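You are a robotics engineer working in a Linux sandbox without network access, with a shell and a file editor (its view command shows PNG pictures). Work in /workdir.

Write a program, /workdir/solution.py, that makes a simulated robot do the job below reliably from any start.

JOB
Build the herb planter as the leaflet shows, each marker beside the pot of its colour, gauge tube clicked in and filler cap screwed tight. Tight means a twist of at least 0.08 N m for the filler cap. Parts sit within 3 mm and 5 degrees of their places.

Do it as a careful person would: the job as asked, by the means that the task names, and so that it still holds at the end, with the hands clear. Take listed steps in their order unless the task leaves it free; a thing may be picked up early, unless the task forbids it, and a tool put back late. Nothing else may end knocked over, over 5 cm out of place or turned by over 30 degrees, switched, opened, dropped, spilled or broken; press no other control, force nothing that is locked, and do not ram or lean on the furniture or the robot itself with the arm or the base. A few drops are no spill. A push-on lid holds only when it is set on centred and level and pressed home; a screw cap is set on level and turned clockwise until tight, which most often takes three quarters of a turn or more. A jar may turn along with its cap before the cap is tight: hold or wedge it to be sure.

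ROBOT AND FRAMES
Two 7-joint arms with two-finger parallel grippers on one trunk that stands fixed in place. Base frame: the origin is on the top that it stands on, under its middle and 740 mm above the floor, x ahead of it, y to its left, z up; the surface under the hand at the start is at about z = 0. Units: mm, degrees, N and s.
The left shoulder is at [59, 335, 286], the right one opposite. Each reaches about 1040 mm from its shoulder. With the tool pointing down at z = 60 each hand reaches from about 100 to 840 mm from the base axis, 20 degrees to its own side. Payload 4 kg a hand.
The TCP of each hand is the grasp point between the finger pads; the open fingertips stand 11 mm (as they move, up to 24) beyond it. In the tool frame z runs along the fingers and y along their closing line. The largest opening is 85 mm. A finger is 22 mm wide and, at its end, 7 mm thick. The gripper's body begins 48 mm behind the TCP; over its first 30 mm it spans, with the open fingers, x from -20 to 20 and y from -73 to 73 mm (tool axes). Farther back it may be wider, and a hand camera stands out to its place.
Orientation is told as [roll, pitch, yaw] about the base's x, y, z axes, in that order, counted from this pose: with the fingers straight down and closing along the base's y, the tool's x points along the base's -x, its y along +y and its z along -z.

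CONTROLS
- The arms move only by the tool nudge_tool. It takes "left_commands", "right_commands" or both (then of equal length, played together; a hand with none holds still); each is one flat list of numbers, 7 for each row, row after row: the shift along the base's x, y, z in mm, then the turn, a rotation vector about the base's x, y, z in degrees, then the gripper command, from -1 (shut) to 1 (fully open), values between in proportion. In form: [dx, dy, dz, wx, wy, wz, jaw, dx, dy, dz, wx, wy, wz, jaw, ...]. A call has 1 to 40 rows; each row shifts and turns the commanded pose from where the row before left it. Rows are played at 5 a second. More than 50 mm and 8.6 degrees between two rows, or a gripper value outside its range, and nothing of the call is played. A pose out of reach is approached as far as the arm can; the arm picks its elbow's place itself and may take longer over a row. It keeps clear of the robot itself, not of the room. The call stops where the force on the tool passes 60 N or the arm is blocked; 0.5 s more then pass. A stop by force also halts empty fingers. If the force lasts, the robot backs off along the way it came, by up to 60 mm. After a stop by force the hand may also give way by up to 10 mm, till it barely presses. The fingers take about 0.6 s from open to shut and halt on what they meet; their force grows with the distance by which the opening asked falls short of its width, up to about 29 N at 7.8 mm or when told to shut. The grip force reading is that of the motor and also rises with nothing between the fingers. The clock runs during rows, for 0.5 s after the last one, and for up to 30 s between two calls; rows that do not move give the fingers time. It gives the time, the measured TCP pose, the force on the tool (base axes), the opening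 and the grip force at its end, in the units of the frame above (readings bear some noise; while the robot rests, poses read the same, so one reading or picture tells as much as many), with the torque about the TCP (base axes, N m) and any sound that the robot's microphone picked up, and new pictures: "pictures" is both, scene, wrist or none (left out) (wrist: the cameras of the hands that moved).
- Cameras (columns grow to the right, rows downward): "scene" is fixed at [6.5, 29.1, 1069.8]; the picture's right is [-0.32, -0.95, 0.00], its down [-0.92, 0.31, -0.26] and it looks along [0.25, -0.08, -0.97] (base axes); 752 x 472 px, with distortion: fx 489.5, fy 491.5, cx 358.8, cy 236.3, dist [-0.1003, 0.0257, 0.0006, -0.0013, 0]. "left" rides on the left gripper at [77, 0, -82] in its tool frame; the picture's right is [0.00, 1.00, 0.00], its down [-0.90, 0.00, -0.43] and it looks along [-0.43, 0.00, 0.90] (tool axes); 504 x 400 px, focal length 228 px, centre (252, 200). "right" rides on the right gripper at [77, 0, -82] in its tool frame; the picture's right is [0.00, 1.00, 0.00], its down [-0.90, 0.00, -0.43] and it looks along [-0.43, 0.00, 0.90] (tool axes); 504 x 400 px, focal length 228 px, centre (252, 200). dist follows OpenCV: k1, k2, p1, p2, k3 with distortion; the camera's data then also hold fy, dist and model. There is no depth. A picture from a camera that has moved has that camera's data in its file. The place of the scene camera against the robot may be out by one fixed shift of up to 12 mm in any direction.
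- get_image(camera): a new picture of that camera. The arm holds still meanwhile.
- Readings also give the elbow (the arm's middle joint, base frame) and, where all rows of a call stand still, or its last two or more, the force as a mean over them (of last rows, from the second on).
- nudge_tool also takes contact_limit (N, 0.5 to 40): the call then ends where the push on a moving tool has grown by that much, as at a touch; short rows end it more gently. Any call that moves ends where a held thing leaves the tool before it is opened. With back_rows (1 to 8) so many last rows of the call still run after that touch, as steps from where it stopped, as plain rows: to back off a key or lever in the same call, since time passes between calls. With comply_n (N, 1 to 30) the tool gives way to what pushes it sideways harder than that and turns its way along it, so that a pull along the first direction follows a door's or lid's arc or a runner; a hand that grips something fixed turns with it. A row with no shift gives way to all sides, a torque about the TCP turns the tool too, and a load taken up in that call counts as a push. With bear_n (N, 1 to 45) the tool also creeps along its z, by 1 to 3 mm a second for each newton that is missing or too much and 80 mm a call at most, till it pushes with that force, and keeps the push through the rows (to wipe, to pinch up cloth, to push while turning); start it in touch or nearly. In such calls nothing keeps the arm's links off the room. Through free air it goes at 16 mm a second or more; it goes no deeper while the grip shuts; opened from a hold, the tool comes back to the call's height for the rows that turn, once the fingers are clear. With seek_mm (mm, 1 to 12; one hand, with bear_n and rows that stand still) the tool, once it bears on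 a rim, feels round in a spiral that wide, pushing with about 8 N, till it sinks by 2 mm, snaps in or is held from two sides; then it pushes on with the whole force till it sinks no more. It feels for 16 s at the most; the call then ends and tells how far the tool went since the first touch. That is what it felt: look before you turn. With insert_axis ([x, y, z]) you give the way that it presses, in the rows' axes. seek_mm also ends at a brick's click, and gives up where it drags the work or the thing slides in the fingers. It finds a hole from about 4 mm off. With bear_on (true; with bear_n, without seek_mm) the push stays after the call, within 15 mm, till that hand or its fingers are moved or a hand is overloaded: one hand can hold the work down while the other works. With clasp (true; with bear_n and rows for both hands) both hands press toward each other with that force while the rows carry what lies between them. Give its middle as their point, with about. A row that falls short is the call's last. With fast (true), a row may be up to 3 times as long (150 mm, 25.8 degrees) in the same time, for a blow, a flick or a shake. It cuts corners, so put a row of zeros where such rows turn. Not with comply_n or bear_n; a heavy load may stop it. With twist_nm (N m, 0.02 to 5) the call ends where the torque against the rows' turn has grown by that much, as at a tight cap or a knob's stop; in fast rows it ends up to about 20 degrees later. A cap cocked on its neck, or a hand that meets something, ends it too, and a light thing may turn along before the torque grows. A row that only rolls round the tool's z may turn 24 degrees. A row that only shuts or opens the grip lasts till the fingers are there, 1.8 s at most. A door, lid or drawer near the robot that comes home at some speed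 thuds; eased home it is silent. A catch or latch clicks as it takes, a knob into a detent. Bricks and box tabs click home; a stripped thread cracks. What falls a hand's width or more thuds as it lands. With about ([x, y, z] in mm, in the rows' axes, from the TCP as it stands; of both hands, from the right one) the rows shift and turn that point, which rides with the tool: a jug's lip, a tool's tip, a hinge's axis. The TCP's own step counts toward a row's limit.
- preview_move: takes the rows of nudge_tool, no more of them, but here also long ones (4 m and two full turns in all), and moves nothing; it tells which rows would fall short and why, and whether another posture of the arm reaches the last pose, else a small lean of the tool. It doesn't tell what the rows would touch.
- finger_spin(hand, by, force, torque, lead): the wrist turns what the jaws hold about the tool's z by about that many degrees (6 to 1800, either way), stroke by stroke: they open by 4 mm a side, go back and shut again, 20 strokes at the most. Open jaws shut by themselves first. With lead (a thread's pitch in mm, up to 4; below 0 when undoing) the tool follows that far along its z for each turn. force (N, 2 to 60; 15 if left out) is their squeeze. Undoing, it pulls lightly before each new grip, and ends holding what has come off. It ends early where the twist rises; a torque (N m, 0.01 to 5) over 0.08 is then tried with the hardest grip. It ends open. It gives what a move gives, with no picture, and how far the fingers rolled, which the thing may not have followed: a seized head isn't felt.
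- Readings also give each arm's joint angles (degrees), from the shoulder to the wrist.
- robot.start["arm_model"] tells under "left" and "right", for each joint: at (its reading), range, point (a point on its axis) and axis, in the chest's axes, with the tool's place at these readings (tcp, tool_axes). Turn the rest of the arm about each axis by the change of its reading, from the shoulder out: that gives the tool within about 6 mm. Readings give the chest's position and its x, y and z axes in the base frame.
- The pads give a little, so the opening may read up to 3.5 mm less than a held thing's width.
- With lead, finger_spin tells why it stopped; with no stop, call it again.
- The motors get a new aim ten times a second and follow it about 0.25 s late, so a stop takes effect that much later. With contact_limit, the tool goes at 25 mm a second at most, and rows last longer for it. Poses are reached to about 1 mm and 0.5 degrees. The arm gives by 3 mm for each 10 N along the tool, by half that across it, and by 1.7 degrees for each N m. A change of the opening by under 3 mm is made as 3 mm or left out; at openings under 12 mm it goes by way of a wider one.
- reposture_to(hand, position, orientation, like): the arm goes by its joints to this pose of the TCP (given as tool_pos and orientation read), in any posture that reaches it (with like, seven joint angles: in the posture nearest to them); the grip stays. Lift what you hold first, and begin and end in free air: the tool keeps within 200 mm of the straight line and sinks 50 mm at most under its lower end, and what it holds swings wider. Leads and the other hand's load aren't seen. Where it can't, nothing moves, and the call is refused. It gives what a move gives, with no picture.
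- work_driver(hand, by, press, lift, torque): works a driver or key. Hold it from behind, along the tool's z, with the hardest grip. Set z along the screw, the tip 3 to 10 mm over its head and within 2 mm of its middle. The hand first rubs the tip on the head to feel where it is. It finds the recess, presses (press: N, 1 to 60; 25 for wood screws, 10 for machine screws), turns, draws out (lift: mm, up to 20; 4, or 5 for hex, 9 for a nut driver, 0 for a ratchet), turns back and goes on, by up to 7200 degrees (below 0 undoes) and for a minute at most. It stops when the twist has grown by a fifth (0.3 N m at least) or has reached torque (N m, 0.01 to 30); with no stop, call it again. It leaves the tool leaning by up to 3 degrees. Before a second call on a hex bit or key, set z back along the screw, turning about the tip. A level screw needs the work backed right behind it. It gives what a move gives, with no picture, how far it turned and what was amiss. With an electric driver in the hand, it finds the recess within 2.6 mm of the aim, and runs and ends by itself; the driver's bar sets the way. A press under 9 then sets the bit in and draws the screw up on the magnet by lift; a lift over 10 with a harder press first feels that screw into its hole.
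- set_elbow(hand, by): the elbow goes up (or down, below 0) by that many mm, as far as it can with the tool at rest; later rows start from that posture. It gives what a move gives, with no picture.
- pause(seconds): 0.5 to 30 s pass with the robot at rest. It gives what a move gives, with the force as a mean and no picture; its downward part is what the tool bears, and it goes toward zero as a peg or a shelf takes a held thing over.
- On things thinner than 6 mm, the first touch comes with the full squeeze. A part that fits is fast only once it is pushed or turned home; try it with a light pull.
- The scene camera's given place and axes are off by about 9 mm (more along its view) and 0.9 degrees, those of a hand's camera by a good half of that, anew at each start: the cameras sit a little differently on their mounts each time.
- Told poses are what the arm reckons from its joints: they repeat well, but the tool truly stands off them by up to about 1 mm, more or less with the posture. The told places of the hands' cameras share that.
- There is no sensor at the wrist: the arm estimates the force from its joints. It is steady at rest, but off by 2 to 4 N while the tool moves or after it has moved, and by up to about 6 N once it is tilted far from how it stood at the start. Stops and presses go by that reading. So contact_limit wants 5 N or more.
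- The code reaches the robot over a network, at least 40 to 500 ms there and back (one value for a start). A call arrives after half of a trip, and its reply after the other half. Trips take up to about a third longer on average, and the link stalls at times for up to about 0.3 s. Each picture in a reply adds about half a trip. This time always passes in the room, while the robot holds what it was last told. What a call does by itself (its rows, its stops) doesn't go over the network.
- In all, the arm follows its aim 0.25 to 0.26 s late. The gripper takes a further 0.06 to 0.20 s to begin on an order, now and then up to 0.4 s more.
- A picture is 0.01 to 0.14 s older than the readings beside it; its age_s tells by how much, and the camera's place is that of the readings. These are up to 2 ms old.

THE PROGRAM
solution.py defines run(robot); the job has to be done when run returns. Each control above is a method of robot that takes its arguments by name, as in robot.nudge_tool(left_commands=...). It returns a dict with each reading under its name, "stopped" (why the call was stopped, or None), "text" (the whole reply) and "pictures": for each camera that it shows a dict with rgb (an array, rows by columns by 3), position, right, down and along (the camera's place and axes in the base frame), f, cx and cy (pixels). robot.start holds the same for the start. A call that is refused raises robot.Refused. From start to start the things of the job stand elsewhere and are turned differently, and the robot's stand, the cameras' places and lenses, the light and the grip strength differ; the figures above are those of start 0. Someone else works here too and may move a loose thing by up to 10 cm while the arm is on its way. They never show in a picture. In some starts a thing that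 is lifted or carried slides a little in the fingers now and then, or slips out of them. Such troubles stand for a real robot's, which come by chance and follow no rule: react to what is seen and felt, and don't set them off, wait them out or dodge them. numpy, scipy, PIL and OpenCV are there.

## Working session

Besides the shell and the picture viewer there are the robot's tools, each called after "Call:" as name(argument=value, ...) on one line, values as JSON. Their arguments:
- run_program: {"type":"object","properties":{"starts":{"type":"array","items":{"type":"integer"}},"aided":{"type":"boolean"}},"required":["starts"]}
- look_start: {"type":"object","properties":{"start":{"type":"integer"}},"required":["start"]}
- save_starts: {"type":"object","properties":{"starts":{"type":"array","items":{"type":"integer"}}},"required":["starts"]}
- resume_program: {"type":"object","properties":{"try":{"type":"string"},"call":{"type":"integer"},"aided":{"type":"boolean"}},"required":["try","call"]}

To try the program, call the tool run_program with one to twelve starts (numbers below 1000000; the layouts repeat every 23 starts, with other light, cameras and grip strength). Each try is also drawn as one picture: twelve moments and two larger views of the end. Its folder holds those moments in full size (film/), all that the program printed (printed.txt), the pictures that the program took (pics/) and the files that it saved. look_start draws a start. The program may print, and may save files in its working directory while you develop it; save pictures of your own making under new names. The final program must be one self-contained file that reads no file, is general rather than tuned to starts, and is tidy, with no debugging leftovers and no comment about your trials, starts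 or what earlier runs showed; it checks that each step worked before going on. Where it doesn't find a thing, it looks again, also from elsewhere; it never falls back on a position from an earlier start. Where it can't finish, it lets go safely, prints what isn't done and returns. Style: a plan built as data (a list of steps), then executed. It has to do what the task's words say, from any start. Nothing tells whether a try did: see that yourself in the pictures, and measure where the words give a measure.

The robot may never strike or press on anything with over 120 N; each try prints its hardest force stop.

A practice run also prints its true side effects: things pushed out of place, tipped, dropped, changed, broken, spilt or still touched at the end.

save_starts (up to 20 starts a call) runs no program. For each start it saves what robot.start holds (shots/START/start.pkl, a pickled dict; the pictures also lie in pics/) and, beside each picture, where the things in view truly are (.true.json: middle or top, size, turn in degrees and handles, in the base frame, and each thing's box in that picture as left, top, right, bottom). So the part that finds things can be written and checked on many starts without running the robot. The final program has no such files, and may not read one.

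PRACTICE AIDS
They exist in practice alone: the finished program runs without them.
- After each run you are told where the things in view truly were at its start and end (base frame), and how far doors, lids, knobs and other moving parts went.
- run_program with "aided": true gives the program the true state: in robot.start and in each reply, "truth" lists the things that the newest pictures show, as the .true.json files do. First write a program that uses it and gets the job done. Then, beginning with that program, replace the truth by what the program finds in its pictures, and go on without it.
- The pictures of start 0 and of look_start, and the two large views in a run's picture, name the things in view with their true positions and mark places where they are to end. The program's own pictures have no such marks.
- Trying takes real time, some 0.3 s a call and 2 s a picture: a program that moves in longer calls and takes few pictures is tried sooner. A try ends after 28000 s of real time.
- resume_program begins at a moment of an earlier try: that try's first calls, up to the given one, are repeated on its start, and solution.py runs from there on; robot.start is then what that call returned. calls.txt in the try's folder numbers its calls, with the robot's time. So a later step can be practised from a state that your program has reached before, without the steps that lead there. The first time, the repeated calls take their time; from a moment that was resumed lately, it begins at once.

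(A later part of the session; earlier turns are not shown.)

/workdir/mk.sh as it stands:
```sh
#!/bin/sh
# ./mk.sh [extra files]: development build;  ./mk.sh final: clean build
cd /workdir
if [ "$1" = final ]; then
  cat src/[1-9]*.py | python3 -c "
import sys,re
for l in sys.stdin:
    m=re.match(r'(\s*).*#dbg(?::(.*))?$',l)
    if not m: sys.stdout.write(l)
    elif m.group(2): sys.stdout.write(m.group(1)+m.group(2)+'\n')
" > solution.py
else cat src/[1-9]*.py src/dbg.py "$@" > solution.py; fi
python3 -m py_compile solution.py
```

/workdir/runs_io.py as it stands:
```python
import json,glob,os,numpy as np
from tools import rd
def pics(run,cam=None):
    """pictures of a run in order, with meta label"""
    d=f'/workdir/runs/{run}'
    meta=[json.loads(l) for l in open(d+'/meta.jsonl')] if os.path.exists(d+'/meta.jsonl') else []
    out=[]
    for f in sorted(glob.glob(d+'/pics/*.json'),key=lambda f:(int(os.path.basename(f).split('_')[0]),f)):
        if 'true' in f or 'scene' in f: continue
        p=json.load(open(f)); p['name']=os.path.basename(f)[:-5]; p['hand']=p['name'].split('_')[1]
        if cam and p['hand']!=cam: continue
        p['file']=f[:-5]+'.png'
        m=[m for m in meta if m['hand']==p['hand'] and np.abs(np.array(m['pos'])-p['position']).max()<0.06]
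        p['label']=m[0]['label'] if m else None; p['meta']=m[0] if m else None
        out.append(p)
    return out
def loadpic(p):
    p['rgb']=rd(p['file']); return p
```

```bash
cd /workdir && sed -i 's/^ORDER = .*/ORDER = [0, 4, 5, 7, 8, 9, 12, 13, 16, 17, 18]/' src/x_inj.py && echo 'RESUME, LAST = None, 99' > /tmp/o.py && ./mk.sh src/x_inj.py /tmp/o.py && (timeout 200 python3 resurvey.py 019_start12 > /tmp/r1.txt 2>&1 & timeout 200 python3 resurvey.py 019_start16; wait; cat /tmp/r1.txt; cut -c1-220 /tmp/dry/019_start12_survey.txt; grep -m22 -E "gather|seat " runs/019_start12/log.txt | cut -c1-220)
```

```text
019_start16 cpu 74 MB 421 missing []
019_start12 cpu 73 MB 421 missing []
   gather tank 0.56 [ 270.7 -211.7    1.5] 93 0 | 0.34 [ 274.7 -271.2   -0.2] -87 0
  seat right [-6.2 -8.6 -0.5 -0.2  0.5 -0.2] [0.4 0.1]
  seat left [1.9 3.9 4.2 0.7 0.  0.4] [0.4 0.1]
   gather tank 0.69 [ 274.3 -218.3    0.1] 93 0 | 0.39 [ 245.9 -250.5    0.1] -177 0
   gather deck 0.84 [ 213.3 -591.1   -0. ] -65 0 | 0.48 [ 246.6 -663.7    0.1] -65 0
   gather green pot 0.79 [392.5   9.3   0.1] 0 0
   gather purple pot 0.77 [277.8 116.3   0.2] -0 0
   gather yellow pot 0.84 [277.2  26.8  -0.2] 0 0
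   gather orange pot 0.79 [370.6 110.6   0.5] -0 0
   gather filler cap 0.83 [ 453.5 -118.9    0.4] -0 0
  seat right [-6.5 -8.4 -0.2 -0.2  0.6 -0.1]
  seat left [2.  3.3 4.  0.6 0.  0.3]
   gather float rack 0.81 [ 431.6 -507.6    0.8] 96 0 | 0.57 [ 443.4 -612.4    1. ] 96 0
   gather marker rack 0.80 [475.3 114.8   1.4] 90 0 | 0.55 [475.3 171.3   1.4] 90 0
   gather float 0.77 [ 438.4 -567.1    3.9] -0 0
   gather dome 0.64 [118.9  59.7   0.4] -0 0 | 0.63 [189.3 302.8   0.2] -0 0 | 0.63 [343.  322.8  -0.3] 0 0 | 0.61 [194.4 -11.1   0.6] 0 0 | 0.24 [701.8  26.   -0.2] 0 0
   gather gauge tube 0.55 [ 442.4 -348.9   15.7] 162 95
   gather green marker 0.67 [558.9  65.    0.4] -1 0 | 0.52 [610.2  65.7   2.8] 1 72
   gather purple marker 0.69 [554.7 224.1   1.4] 16 0 | 0.29 [608.4 227.    4.7] 5 72
   gather yellow marker 0.70 [473.4 -31.9   1. ] 89 0 | 0.28 [508.4  -8.9   4.2] 33 72
   gather orange marker 0.71 [561.4 163.7   0.6] -175 0 | 0.30 [603.8 183.9   3.7] 27 72
   gather wick 0.70 [ 285.5 -371.4    1.2] -0 0 | 0.68 [400.3 -76.8   1.4] -0 0 | 0.66 [ 305.1 -401.     1.3] 0 0 | 0.59 [ 444.  -253.5    1.1] -0 0 | 0.06 [689.1  26.3   0.1] -0 0
   gather tank 0.56 [ 270.7 -211.7    1.5] 93 0 | 0.34 [ 274.7 -271.2   -0.3] -87 0
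  seat right [-6.2 -8.6 -0.5 -0.2  0.5 -0.2] [0.4 0.1]
  seat left [1.9 3.9 4.2 0.7 0.  0.4] [0.4 0.1]
   gather tank 0.69 [ 274.3 -218.3    0.1] 93 0 | 0.39 [ 245.9 -250.5    0.1] -177 0
   gather deck 0.84 [ 213.3 -591.1   -0. ] -65 0 | 0.48 [ 246.6 -663.7    0.1] -65 0
   gather green pot 0.79 [392.5   9.3   0.1] 0 0
   gather purple pot 0.77 [277.8 116.3   0.2] -0 0
   gather yellow pot 0.84 [277.2  26.8  -0.2] 0 0
   gather orange pot 0.79 [370.6 110.6   0.4] -0 0 | 0.05 [566.5 141.3  -0.9] 0 0
   gather filler cap 0.83 [ 453.5 -118.9    0.4] -0 0
  seat right [-6.5 -8.4 -0.2 -0.2  0.6 -0.1]
  seat left [2.  3.3 4.  0.6 0.  0.3]
   gather float rack 0.81 [ 431.6 -507.6    0.8] 96 0 | 0.57 [ 443.4 -612.5    1. ] 96 0
   gather marker rack 0.80 [475.3 114.8   1.4] 90 0 | 0.55 [475.3 171.3   1.4] 90 0
   gather float 0.77 [ 438.4 -567.1    3.9] -0 0
   gather dome 0.64 [118.9  59.7   0.4] -0 0 | 0.63 [189.3 302.8   0.2] -0 0 | 0.63 [343.  322.8  -0.3] 0 0 | 0.61 [194.4 -11.1   0.6] 0 0 | 0.24 [701.8  26.   -0.2] 0 0
   gather gauge tube 0.55 [ 442.3 -349.    16.2] 162 95
   gather green marker 0.67 [558.9  65.    0.4] -1 0 | 0.38 [579.   65.1   0.1] 1 0
   gather purple marker 0.70 [554.8 223.9   0.9] -164 0 | 0.18 [568.9 224.   -0.1] 176 0
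   gather yellow marker 0.70 [473.4 -31.9   0.9] 89 0
   gather orange marker 0.71 [561.4 163.7   0.6] -175 0
   gather wick 0.70 [ 285.5 -371.4    1.2] -0 0 | 0.68 [400.3 -76.8   1.4] -0 0 | 0.66 [ 305.1 -401.     1.3] 0 0 | 0.59 [ 444.  -253.5    1. ] -0 0
```

Call:
run_program(starts=[101,102,103,104], aided=true)

```text
start 101: the program ran to its end; ended at 2143 s after 627 calls; force stops 0; side effects: none; picture: runs/021_start101/film.png
truly, at the start (base frame, mm): planter tank middle [197.0, -156.0, 30.0], turned 7.0 degrees; planter deck middle [243.0, -524.0, 16.0], turned 54.0 degrees; wick middle [376.0, -219.0, 23.0], turned 169.0 degrees; green herb pot middle [384.0, 34.0, 36.0], turned 87.0 degrees; clear dome middle [255.0, 226.0, 29.0], turned 72.0 degrees; green marker middle [437.0, 154.0, 28.0], turned -156.0 degrees; wick middle [566.0, -454.0, 23.0], turned 161.0 degrees; purple herb pot middle [124.0, 9.0, 36.0], turned 91.0 degrees; clear dome middle [123.0, 169.0, 29.0], turned 121.0 degrees; purple marker middle [405.0, 254.0, 28.0], turned 87.0 degrees; wick middle [403.0, -357.0, 23.0], turned -168.0 degrees; yellow herb pot middle [289.0, 36.0, 36.0], turned -72.0 degrees; clear dome middle [345.0, 264.0, 29.0], turned 106.0 degrees; yellow marker middle [475.0, 31.0, 33.0], turned -90.0 degrees; wick middle [441.0, -335.0, 23.0], turned -178.0 degrees; orange herb pot middle [357.0, 132.0, 36.0], turned -93.0 degrees
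truly, at the end (base frame, mm): planter tank middle [197.0, -157.0, 30.0], turned 7.0 degrees; planter deck middle [197.0, -157.0, 69.0], turned 7.0 degrees; wick middle [376.0, -219.0, 23.0], turned 169.0 degrees; green herb pot middle [124.0, -127.0, 73.0], turned -22.0 degrees; clear dome middle [255.0, 226.0, 29.0], turned 72.0 degrees; green marker middle [437.0, 154.0, 28.0], turned -156.0 degrees; wick middle [566.0, -454.0, 23.0], turned 161.0 degrees; purple herb pot middle [146.0, -39.0, 30.0], turned -43.0 degrees; clear dome middle [123.0, 169.0, 29.0], turned 121.0 degrees; purple marker middle [405.0, 254.0, 28.0], turned 87.0 degrees; wick middle [403.0, -357.0, 23.0], turned -168.0 degrees; yellow herb pot middle [289.0, 36.0, 36.0], turned -72.0 degrees; clear dome middle [345.0, 264.0, 29.0], turned 106.0 degrees; yellow marker middle [475.0, 31.0, 33.0], turned -90.0 degrees; orange herb pot middle [357.0, 132.0, 36.0], turned -93.0 degrees; clear dome middle [594.0, 213.0, 29.0], turned 77.0 degrees

start 102: the program ran to its end; ended at 213 s after 58 calls; force stops 0; side effects: none; picture: runs/021_start102/film.png
truly, at the start (base frame, mm): planter tank middle [186.0, -111.0, 30.0], turned -83.0 degrees; planter deck middle [256.0, -400.0, 16.0], turned -90.0 degrees; wick middle [423.0, -164.0, 23.0], turned -157.0 degrees; green herb pot middle [346.0, 94.0, 36.0], turned -159.0 degrees; clear dome middle [265.0, 369.0, 29.0], turned 177.0 degrees; green marker middle [466.0, 233.0, 28.0], turned -69.0 degrees; wick middle [560.0, -365.0, 23.0], turned -115.0 degrees; purple herb pot middle [117.0, 191.0, 36.0], turned -75.0 degrees; clear dome middle [271.0, 254.0, 29.0], turned -98.0 degrees; purple marker middle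 [529.0, 295.0, 28.0], turned 37.0 degrees; wick middle [39.0, -211.0, 23.0], turned 1.0 degrees; yellow herb pot middle [144.0, 95.0, 36.0], turned 137.0 degrees; clear dome middle [379.0, 402.0, 29.0], turned -7.0 degrees; yellow marker middle [442.0, 9.0, 28.0], turned 149.0 degrees; wick middle [590.0, -346.0, 23.0], turned -13.0 degrees; orange herb pot middle [246.0, 96.0, 36.0], turned -109.0 degrees
truly, at the end (base frame, mm): planter tank middle [186.0, -111.0, 30.0], turned -83.0 degrees; planter deck middle [256.0, -400.0, 16.0], turned -90.0 degrees; wick middle [423.0, -164.0, 23.0], turned -157.0 degrees; green herb pot middle [346.0, 94.0, 36.0], turned -159.0 degrees; clear dome middle [265.0, 369.0, 29.0], turned 177.0 degrees; green marker middle [466.0, 233.0, 28.0], turned -69.0 degrees; wick middle [560.0, -365.0, 23.0], turned -115.0 degrees; purple herb pot middle [117.0, 191.0, 36.0], turned -75.0 degrees; clear dome middle [271.0, 254.0, 29.0], turned -98.0 degrees; purple marker middle [529.0, 295.0, 28.0], turned 37.0 degrees; wick middle [32.0, -211.0, 6.0], turned -66.0 degrees; yellow herb pot middle [144.0, 95.0, 36.0], turned 137.0 degrees; clear dome middle [379.0, 402.0, 29.0], turned -7.0 degrees; yellow marker middle [442.0, 9.0, 28.0], turned 149.0 degrees; clear dome middle [546.0, 219.0, 29.0], turned -34.0 degrees; orange marker middle [354.0, 255.0, 28.0], turned -111.0 degrees

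start 103: the program ran to its end; ended at 2275 s after 740 calls; force stops 0; side effects: none; picture: runs/021_start103/film.png
truly, at the start (base frame, mm): planter tank middle [305.0, -188.0, 30.0], turned -90.0 degrees; planter deck middle [256.0, -527.0, 16.0], turned 168.0 degrees; wick middle [147.0, -324.0, 23.0], turned -49.0 degrees; green herb pot middle [396.0, 13.0, 36.0], turned 38.0 degrees; clear dome middle [80.0, 136.0, 29.0], turned -151.0 degrees; green marker middle [379.0, 85.0, 28.0], turned -93.0 degrees; wick middle [486.0, -179.0, 23.0], turned 14.0 degrees; purple herb pot middle [159.0, -20.0, 36.0], turned -84.0 degrees; clear dome middle [483.0, 330.0, 29.0], turned -9.0 degrees; purple marker middle [470.0, 256.0, 28.0], turned -142.0 degrees; wick middle [423.0, -314.0, 23.0], turned -139.0 degrees; yellow herb pot middle [282.0, 15.0, 36.0], turned -105.0 degrees; clear dome middle [382.0, 280.0, 29.0], turned -106.0 degrees; yellow marker middle [486.0, -18.0, 28.0], turned -114.0 degrees; wick middle [458.0, -209.0, 23.0], turned -104.0 degrees; orange herb pot middle [274.0, 104.0, 36.0], turned 64.0 degrees
truly, at the end (base frame, mm): planter tank middle [305.0, -188.0, 30.0], turned -90.0 degrees; planter deck middle [305.0, -189.0, 69.0], turned -90.0 degrees; wick middle [147.0, -324.0, 23.0], turned -49.0 degrees; green herb pot middle [346.0, -119.0, 73.0], turned 15.0 degrees; clear dome middle [80.0, 136.0, 29.0], turned -151.0 degrees; green marker middle [323.0, 120.0, 5.0], turned -41.0 degrees; purple herb pot middle [300.0, -577.0, 29.0], turned 177.0 degrees; clear dome middle [483.0, 330.0, 29.0], turned -9.0 degrees; purple marker middle [470.0, 256.0, 28.0], turned -142.0 degrees; wick middle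 [423.0, -314.0, 23.0], turned -139.0 degrees; yellow herb pot middle [282.0, 15.0, 36.0], turned -105.0 degrees; clear dome middle [382.0, 280.0, 29.0], turned -106.0 degrees; yellow marker middle [486.0, -18.0, 28.0], turned -114.0 degrees; wick middle [458.0, -209.0, 23.0], turned -104.0 degrees; orange herb pot middle [274.0, 104.0, 36.0], turned 64.0 degrees; clear dome middle [188.0, 293.0, 29.0], turned 163.0 degrees

start 104: the program ran to its end; ended at 2021 s after 630 calls; force stops 0; side effects: none; picture: runs/021_start104/film.png
truly, at the start (base frame, mm): planter tank middle [274.0, -219.0, 30.0], turned 93.0 degrees; planter deck middle [213.0, -591.0, 16.0], turned -65.0 degrees; wick middle [400.0, -77.0, 23.0], turned -86.0 degrees; green herb pot middle [392.0, 8.0, 36.0], turned -85.0 degrees; clear dome middle [194.0, -11.0, 29.0], turned 14.0 degrees; green marker middle [557.0, 63.0, 28.0], turned -1.0 degrees; wick middle [305.0, -401.0, 23.0], turned -169.0 degrees; purple herb pot middle [277.0, 115.0, 36.0], turned -96.0 degrees; clear dome middle [119.0, 59.0, 29.0], turned -11.0 degrees; purple marker middle [554.0, 222.0, 28.0], turned 17.0 degrees; wick middle [285.0, -371.0, 23.0], turned -13.0 degrees; yellow herb pot middle [277.0, 26.0, 36.0], turned -91.0 degrees; clear dome middle [343.0, 321.0, 29.0], turned -177.0 degrees; yellow marker middle [473.0, -33.0, 28.0], turned 89.0 degrees; wick middle [443.0, -254.0, 23.0], turned 63.0 degrees; orange herb pot middle [370.0, 109.0, 36.0], turned -69.0 degrees
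truly, at the end (base frame, mm): planter tank middle [274.0, -219.0, 30.0], turned 93.0 degrees; planter deck middle [274.0, -219.0, 69.0], turned 93.0 degrees; wick middle [400.0, -77.0, 23.0], turned -86.0 degrees; green herb pot middle [254.0, -74.0, 29.0], turned -139.0 degrees; clear dome middle [189.0, -7.0, 29.0], turned 17.0 degrees; green marker middle [557.0, 63.0, 28.0], turned -1.0 degrees; wick middle [238.0, -291.0, 27.0], turned 16.0 degrees; purple herb pot middle [277.0, 115.0, 36.0], turned -96.0 degrees; clear dome middle [119.0, 59.0, 29.0], turned -11.0 degrees; purple marker middle [554.0, 222.0, 28.0], turned 17.0 degrees; wick middle [285.0, -371.0, 23.0], turned -13.0 degrees; yellow herb pot middle [277.0, 26.0, 36.0], turned -91.0 degrees; clear dome middle [343.0, 321.0, 29.0], turned -177.0 degrees; yellow marker middle [473.0, -33.0, 28.0], turned 89.0 degrees; wick middle [443.0, -254.0, 23.0], turned 63.0 degrees; orange herb pot middle [370.0, 109.0, 36.0], turned -69.0 degrees
```

```bash
cd /workdir; for r in 101 102; do echo == $r; grep -E "^STEP|TROUBLE|GIVEN|CRASH|END|Error|stopover|drag|INJECTED|sighted|WATCH|STUCK|right at|left at|shut on|set down|UNCONF" runs/021_start$r/log.txt | cut -c1-190 | head -130; done
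```

```text
== 101
STEP 0 wick call 44 t 150 cpu 77 real 353
   right at [ 441.6 -335.2    1.3] tilt 0 lean 25 width 12 opening 32.0 [10.9 44.8  0.  97.7 16.  59.5 23.3]
    shut on 11.9 23.2 left -0.1 [-0.5  0.3  0.1  0.   0.2  0.1]
   INJECTED from 64 [ 22.6 -22.6   0. ] [-2.4 -1.3 40. ]
  TROUBLE injected drop
   sighted wick 3 0.69 [ 452.8 -321.2   30.5] 0 0 | 0.29 [ 544.2 -258.5    6.6] -180 90 | 0.29 [ 544.2 -273.     6.6] 0 90
   sighted wick 4 0.61 [ 453.1 -321.8   31. ] -0 0
   right at [ 453.1 -321.8    1. ] tilt 0 lean 25 width 12 opening 32.0 [ 21.6  37.3   0.  118.4  45.2  36.3  43.7]
    shut on 11.5 22.9 left -0.0 [-0.7 -0.2 -0.1 -0.1  0.2 -0. ]
STEP 4 float call 84 t 276 cpu 82 real 484
   right at [ 457.9 -546.6    4.1] tilt 0 lean 0 width 5.6 opening 25.6 [-28.6  35.    0.  102.7   0.   42.3 -91.4]
    shut on 6.1 21.8 left -0.6 [ 0.2 -0.8  0.3 -0.1 -0.1 -0. ]
   INJECTED from 45 [-0.2  1.2  0. ] [ 2.3 -2.2 40. ]
  TROUBLE injected drop
   sighted float 3 0.84 [ 457.1 -547.1   61.4] -0 0 | 0.42 [ 528.  -331.3   56.2] -33 39 | 0.39 [ 533.7 -322.7   45.1] -34 41
   sighted float 4 0.78 [ 457.  -547.4   62. ] 0 0 | 0.23 [ 458.6 -545.5   42.1] 100 168 | 0.16 [ 457.2 -547.3   42.1] 25 163
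   right at [ 457.  -547.4    4. ] tilt 0 lean 0 width 5.6 opening 25.6 [-28.7  35.    0.  102.8  -0.   42.2 103.7]
    shut on 6.1 21.1 left -0.1 [-0.3  0.6  0.3  0.  -0.2 -0. ]
STEP 5 deck call 123 t 372 cpu 88 real 591
   right at [ 243.6 -524.7    0.3] tilt 0 lean 20 width 12 opening 32.0 [-22.7  31.6   0.  139.5  56.5  23.6  22.3]
    shut on 11.9 22.5 left -0.1 [-0.6  0.4  0.1 -0.   0.2  0.2]
STEP 7 gauge tube call 137 t 404 cpu 89 real 635
   stopover cost 3.60 [ 326.1 -402.2   15.6] yaw -30 tilt 94
   right at [ 464.4 -262.7   16.2] tilt 95 lean 20 width 20.4 opening 40.4 [ 7.4 45.9  0.  99.8 -5.1 54.  -8.4]
    shut on 20.5 22.7 left 0.3 [-0.2  0.4 -0.2  0.3  0.  -0. ]
   INJECTED from 95 [ 6.4 -7.   0. ] [ 19.3 -12.7  40. ]
  TROUBLE injected drop
   sighted gauge tube 3 0.64 [ 427.3 -265.7   11.6] -94 95 | 0.57 [ 427.4 -265.7   11.3] -94 95 | 0.40 [ 428.  -265.8   11.5] 83 94
   sighted gauge tube 4 0.57 [ 427.6 -265.5   12.5] -94 94 | 0.50 [ 427.5 -265.5   12.5] -94 94 | 0.38 [ 429.1 -265.5   12.4] 86 87
   stopover cost 4.17 [ 309.7 -463.6   15.6] yaw 180 tilt 94
   right at [ 460.4 -267.9   15.1] tilt 94 lean 20 width 20.4 opening 40.4 [  6.9  45.6   0.  100.7  -4.7  53.4  -7.7]
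    shut on 19.1 22.5 left 0.2 [-0.5  0.4 -0.4  0.1  0.1  0.1]
    set down, left -1.8
   sighted gauge tube 4 0.65 [ 309.7 -430.2   12.3] -180 94 | 0.57 [ 309.8 -430.    12.5] -180 94 | 0.40 [ 309.8 -431.9   13. ] -2 94
   right at [ 309.9 -463.1   14.9] tilt 94 lean 50 width 20.4 opening 40.4 [  9.6  58.8 -30.3 134.7  72.4  70.4 159. ]
    shut on 19.1 22.0 left -0.7 [ 0.4 -0.3  1.1  0.   0.   0.1]
STEP 8 green pot call 203 t 572 cpu 108 real 869
   left at [384.9  33.4   0.9] tilt 0 lean 0 width 57 opening 77.0 [-42.4  37.6   0.  106.8  -0.   35.7 -47.6]
    shut on 57.6 23.0 left 0.1 [ 0.5 -1.   0.6  0.   0.  -0.1]
   INJECTED from 72 [-3.9  1.8  0. ] [-1.6  0.8 40. ]
  TROUBLE injected drop
   sighted green pot 3 0.77 [389.   13.1  26.2] 11 72 | 0.69 [389.   13.   26.7] 11 71 | 0.34 [389.4  17.7  35.4] 5 123
   sighted green pot 4 0.73 [389.1  13.   26.9] 11 72 | 0.64 [389.1  13.   27. ] 11 72 | 0.33 [389.3  13.7  30. ] 10 89
   stopover cost 1.05 [399.7 -70.7   0. ] yaw 0 tilt 0
   left at [383.5  41.1  17.9] tilt 72 lean 40 width 57 opening 77.0 [-54.8  66.4   0.   58.2 -15.1  92.8 -19.4]
    shut on 56.9 22.7 left -0.4 [ 0.7 -1.   0.2  0.1 -0.   0.1]
    set down, left 2.1
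   sighted green pot 4 0.81 [399.4 -72.4  30.1] 0 0 | 0.62 [399.4 -72.4  44.5] 0 180 | 0.55 [399.4 -72.4  44.6] -0 180
   left at [399.4 -72.4   0.1] tilt 0 lean 0 width 57 opening 77.0 [-49.9  45.4   0.   88.4   0.   46.1 -55.1]
  TROUBLE the green pot was not found
   sighted green pot 3 0.80 [491.7 -61.6  30.2] 0 0 | 0.57 [491.8 -61.6  43.8] 0 180 | 0.55 [491.7 -61.5  44.6] 0 175
   sighted green pot 4 0.84 [491.4 -61.8  30.4] -0 0 | 0.65 [491.3 -61.8  44.6] 0 180 | 0.57 [491.3 -61.7  44.8] 0 179
   left at [491.4 -61.8   0.4] tilt 0 lean 0 width 57 opening 77.0 [-42.2  51.3   0.   74.7  -0.   53.9 -62.8]
    shut on 57.2 22.8 left 0.5 [ 0.4 -1.2  0.4  0.  -0.  -0. ]
STEP 9 purple pot call 289 t 830 cpu 148 real 1177
   right at [124.7   8.5   0.6] tilt 0 lean 34 width 57 opening 77.0 [ 58.3  44.6   0.  105.4 -26.5  59.1 -23.6]
    shut on 56.9 22.6 left 0.3 [-0.9  0.4 -0.1 -0.   0.1 -0.3]
   INJECTED from 44 [-12.1 -12.    0. ] [ 3.5  1.1 40. ]
  TROUBLE injected drop
   sighted purple pot 3 0.35 [148.4 -33.8  31. ] 0 0 | 0.34 [144.6 -35.   32.5] 24 123 | 0.31 [147.2 -32.4  34.5] -147 123
   sighted purple pot 4 0.34 [145.2 -34.5  32.2] 24 123 | 0.30 [145.2 -34.6  32.1] 24 123 | 0.26 [148.7 -33.3  30.2] 0 0
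   sighted purple pot 6 0.24 [144.7 -34.9  32.7] 24 123 | 0.23 [148.3 -33.9  30.6] 0 0 | 0.22 [141.8 -32.7  31.6] -117 123
   sighted purple pot 4 0.24 [145.2 -34.6  32.2] 24 123 | 0.21 [145.2 -34.6  32.1] 24 123 | 0.19 [148.7 -32.9  29.9] 0 0
   sighted purple pot 15 0.17 [144.8 -34.9  33. ] 24 123 | 0.16 [148.2 -34.   30.6] 0 0 | 0.15 [144.8 -35.   32.9] 24 122
   sighted purple pot 24 0.17 [144.8 -34.9  33. ] 24 123 | 0.15 [144.8 -35.   32.9] 24 122 | 0.15 [147.8 -38.4  28.3] 0 0
  TROUBLE the purple pot is nowhere to be seen
   sighted purple pot 3 0.18 [144.5 -35.3  32.2] 24 123 | 0.17 [150.1 -49.5  26.8] -158 72 | 0.16 [143.9 -28.4  29.4] 0 0
   sighted purple pot 6 0.18 [144.6 -35.2  32.1] 24 123 | 0.17 [150.1 -49.9  26.4] -159 72 | 0.16 [144.7 -35.5  31.9] 24 122
   sighted purple pot 15 0.18 [144.5 -34.9  32.8] 24 123 | 0.16 [145.9 -37.5  28.4] -0 0 | 0.15 [144.6 -35.   32.8] 24 123
   sighted purple pot 24 0.18 [144.6 -34.9  32.9] 24 123 | 0.15 [144.6 -35.   32.8] 24 123 | 0.15 [146.8 -35.1  31.6] -0 0
  TROUBLE the purple pot is nowhere to be seen
   sighted purple pot 3 0.18 [144.6 -35.4  31.7] 24 123 | 0.17 [147.2 -32.2  36. ] -1 125 | 0.17 [149.5 -49.9  26.4] -162 72
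   sighted purple pot 6 0.19 [149.  -48.2  23.8] -166 62 | 0.18 [144.6 -35.3  31.5] 24 123 | 0.16 [142.4 -28.3  26.1] 0 0
   sighted purple pot 15 0.17 [144.6 -34.9  32.6] 24 123 | 0.16 [146.  -37.6  28. ] 0 0 | 0.15 [144.7 -35.   32.6] 24 122
   sighted purple pot 24 0.17 [144.6 -34.8  32.7] 24 123 | 0.15 [144.7 -35.   32.6] 24 122 | 0.15 [146.4 -35.4  31.1] -0 0
  TROUBLE the purple pot is nowhere to be seen
   sighted purple pot 3 0.18 [144.7 -35.3  32. ] 24 123 | 0.17 [150.2 -50.1  26.3] -159 72 | 0.16 [144.  -28.3  29.1] -0 0
   sighted purple pot 6 0.18 [147.3 -32.2  35.4] -4 123 | 0.18 [144.7 -35.1  32.1] 24 123 | 0.16 [144.7 -35.4  32. ] 24 122
   sighted purple pot 15 0.18 [144.6 -35.   32.7] 24 123 | 0.16 [147.3 -32.2  35.3] -4 123 | 0.16 [144.7 -35.   32.7] 24 123
   sighted purple pot 24 0.18 [144.6 -34.9  32.8] 24 123 | 0.15 [144.7 -35.1  32.7] 24 122 | 0.15 [147.3 -32.   34.5] -5 123
  TROUBLE the purple pot is nowhere to be seen
   sighted purple pot 3 0.18 [144.5 -35.1  32.5] 24 123 | 0.17 [149.9 -49.8  26.8] -159 72 | 0.16 [146.6 -39.5  29.6] -0 0
   sighted purple pot 6 0.18 [149.  -48.3  24. ] -167 62 | 0.18 [144.6 -35.1  32. ] 24 123 | 0.16 [151.4 -49.6  26.4] -155 72
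   sighted purple pot 15 0.18 [144.6 -34.9  32.7] 24 123 | 0.15 [144.7 -35.   32.7] 24 122 | 0.15 [141.8 -32.3  31. ] -122 123
   sighted purple pot 24 0.18 [144.6 -34.9  32.7] 24 123 | 0.15 [144.7 -35.   32.6] 24 122 | 0.14 [141.7 -32.3  30.8] -122 123
  TROUBLE the purple pot is nowhere to be seen
   sighted purple pot 3 0.18 [144.6 -35.   32.3] 24 123 | 0.17 [142.8 -37.3  33.2] 52 123 | 0.16 [149.4 -50.7  26. ] -163 72
   sighted purple pot 6 0.18 [144.6 -35.1  32.1] 24 123 | 0.16 [149.5 -50.7  26. ] -163 72 | 0.16 [142.6 -28.2  26.5] -0 0
   sighted purple pot 15 0.18 [144.6 -34.9  32.8] 24 123 | 0.16 [145.9 -37.5  28.5] -0 0 | 0.16 [147.2 -32.1  34.9] -4 123
   sighted purple pot 24 0.17 [144.6 -34.8  32.7] 24 123 | 0.15 [144.6 -34.9  32.6] 24 123 | 0.14 [142.4 -28.4  25.9] -0 0
  TROUBLE the purple pot is nowhere to be seen
GIVEN UP the purple pot is nowhere to be seen
END 627 2142.7
== 102
STEP 0 wick call 44 t 138 cpu 105 real 357
   left at [  39.  -210.8    1.8] tilt 0 lean 25 width 12 opening 32.0 [-78.3  44.3   0.   98.9  42.6  36.3  73.4]
  TROUBLE the left arm fell short
   left at [  39.  -210.8    1.8] tilt 0 lean 25 width 12 opening 32.0 [-78.3  44.3   0.   98.9  42.6  36.3  73.4]
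  TROUBLE the left arm has no free way
   left at [  39.2 -211.2    1.5] tilt 0 lean 25 width 12 opening 32.0 [-78.2  44.4   0.   98.9  42.6  36.4  73.5]
    shut on 12.1 23.2 left 1.7 [-0.3  0.1 -0.9 -0.1 -0.1 -0.2]
   INJECTED from 64 [ 16.  -27.7   0. ] [-0.7  2.6 40. ]
  TROUBLE injected drop
   sighted wick 0 
   sighted wick 0 
   sighted wick 0 
   sighted wick 0 
  TROUBLE the wick is nowhere to be seen
   sighted wick 0 
   sighted wick 0 
   sighted wick 0 
   sighted wick 0 
  TROUBLE the wick is nowhere to be seen
   sighted wick 0 
   sighted wick 0 
   sighted wick 0 
   sighted wick 0 
  TROUBLE the wick is nowhere to be seen
   sighted wick 0 
   sighted wick 0 
   sighted wick 0 
   sighted wick 0 
  TROUBLE the wick is nowhere to be seen
GIVEN UP the wick is nowhere to be seen
STEP 4 float call 58 t 213 cpu 122 real 442
   right at [ 409.7 -438.5    3.4] tilt 0 lean 12 width 5.6 opening 25.6 [ -8.7  31.1   0.  112.9  13.9  44.1  43. ]
  TROUBLE the left arm has no free way
   right at [ 409.7 -438.5    3.4] tilt 0 lean 12 width 5.6 opening 25.6 [-25.3  31.4   0.  112.1 -12.9  45.1 -39.8]
  TROUBLE the left arm has no free way
   right at [ 409.7 -438.5    3.4] tilt 0 lean 12 width 5.6 opening 25.6 [-10.4  32.2   0.  110.4  10.6  47.1  32.5]
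  TROUBLE the left arm has no free way
   right at [ 409.7 -438.5    3.4] tilt 0 lean 12 width 5.6 opening 25.6 [-23.6  32.5   0.  109.8  -9.6  47.8 -29.4]
  TROUBLE the left arm has no free way
   right at [ 409.7 -438.5    3.4] tilt 0 lean 12 width 5.6 opening 25.6 [-12.4  33.1   0.  108.5   7.2  49.3  22.1]
  TROUBLE the left arm has no free way
   right at [ 409.7 -438.5    3.4] tilt 0 lean 12 width 5.6 opening 25.6 [-21.5  33.3   0.  108.1  -6.2  49.9 -19. ]
  TROUBLE the left arm has no free way
   right at [ 409.7 -438.5    3.4] tilt 0 lean 12 width 5.6 opening 25.6 [-14.6  33.6   0.  107.3   3.9  50.8  11.8]
  TROUBLE the left arm has no free way
GIVEN UP the left arm has no free way
STEP 5 deck call 58 t 213 cpu 124 real 445
   left at [ 255.9 -400.4   -0.4] tilt 0 lean 10 width 12 opening 32.0 [-73.8  70.7   0.   33.7   3.   66.  -17. ]
  TROUBLE the left arm has no free way
   left at [ 255.9 -400.4   -0.4] tilt 0 lean 10 width 12 opening 32.0 [-73.8  70.7   0.   33.7   3.   66.  -17. ]
  TROUBLE the left arm has no free way
   left at [ 255.9 -400.4   -0.4] tilt 0 lean 10 width 12 opening 32.0 [-73.8  70.7   0.   33.7   3.   66.  -17. ]
  TROUBLE the left arm has no free way
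   left at [ 255.9 -400.4   -0.4] tilt 0 lean 10 width 12 opening 32.0 [-73.8  70.7   0.   33.7   3.   66.  -17. ]
  TROUBLE the left arm has no free way
   left at [ 255.9 -400.4   -0.4] tilt 0 lean 10 width 12 opening 32.0 [-73.8  70.7   0.   33.7   3.   66.  -17. ]
  TROUBLE the left arm has no free way
   left at [ 255.9 -400.4   -0.4] tilt 0 lean 10 width 12 opening 32.0 [-73.8  70.7   0.   33.7   3.   66.  -17. ]
  TROUBLE the left arm has no free way
   left at [ 255.9 -400.4   -0.4] tilt 0 lean 10 width 12 opening 32.0 [-73.8  70.7   0.   33.7   3.   66.  -17. ]
  TROUBLE the left arm has no free way
GIVEN UP the left arm has no free way
```

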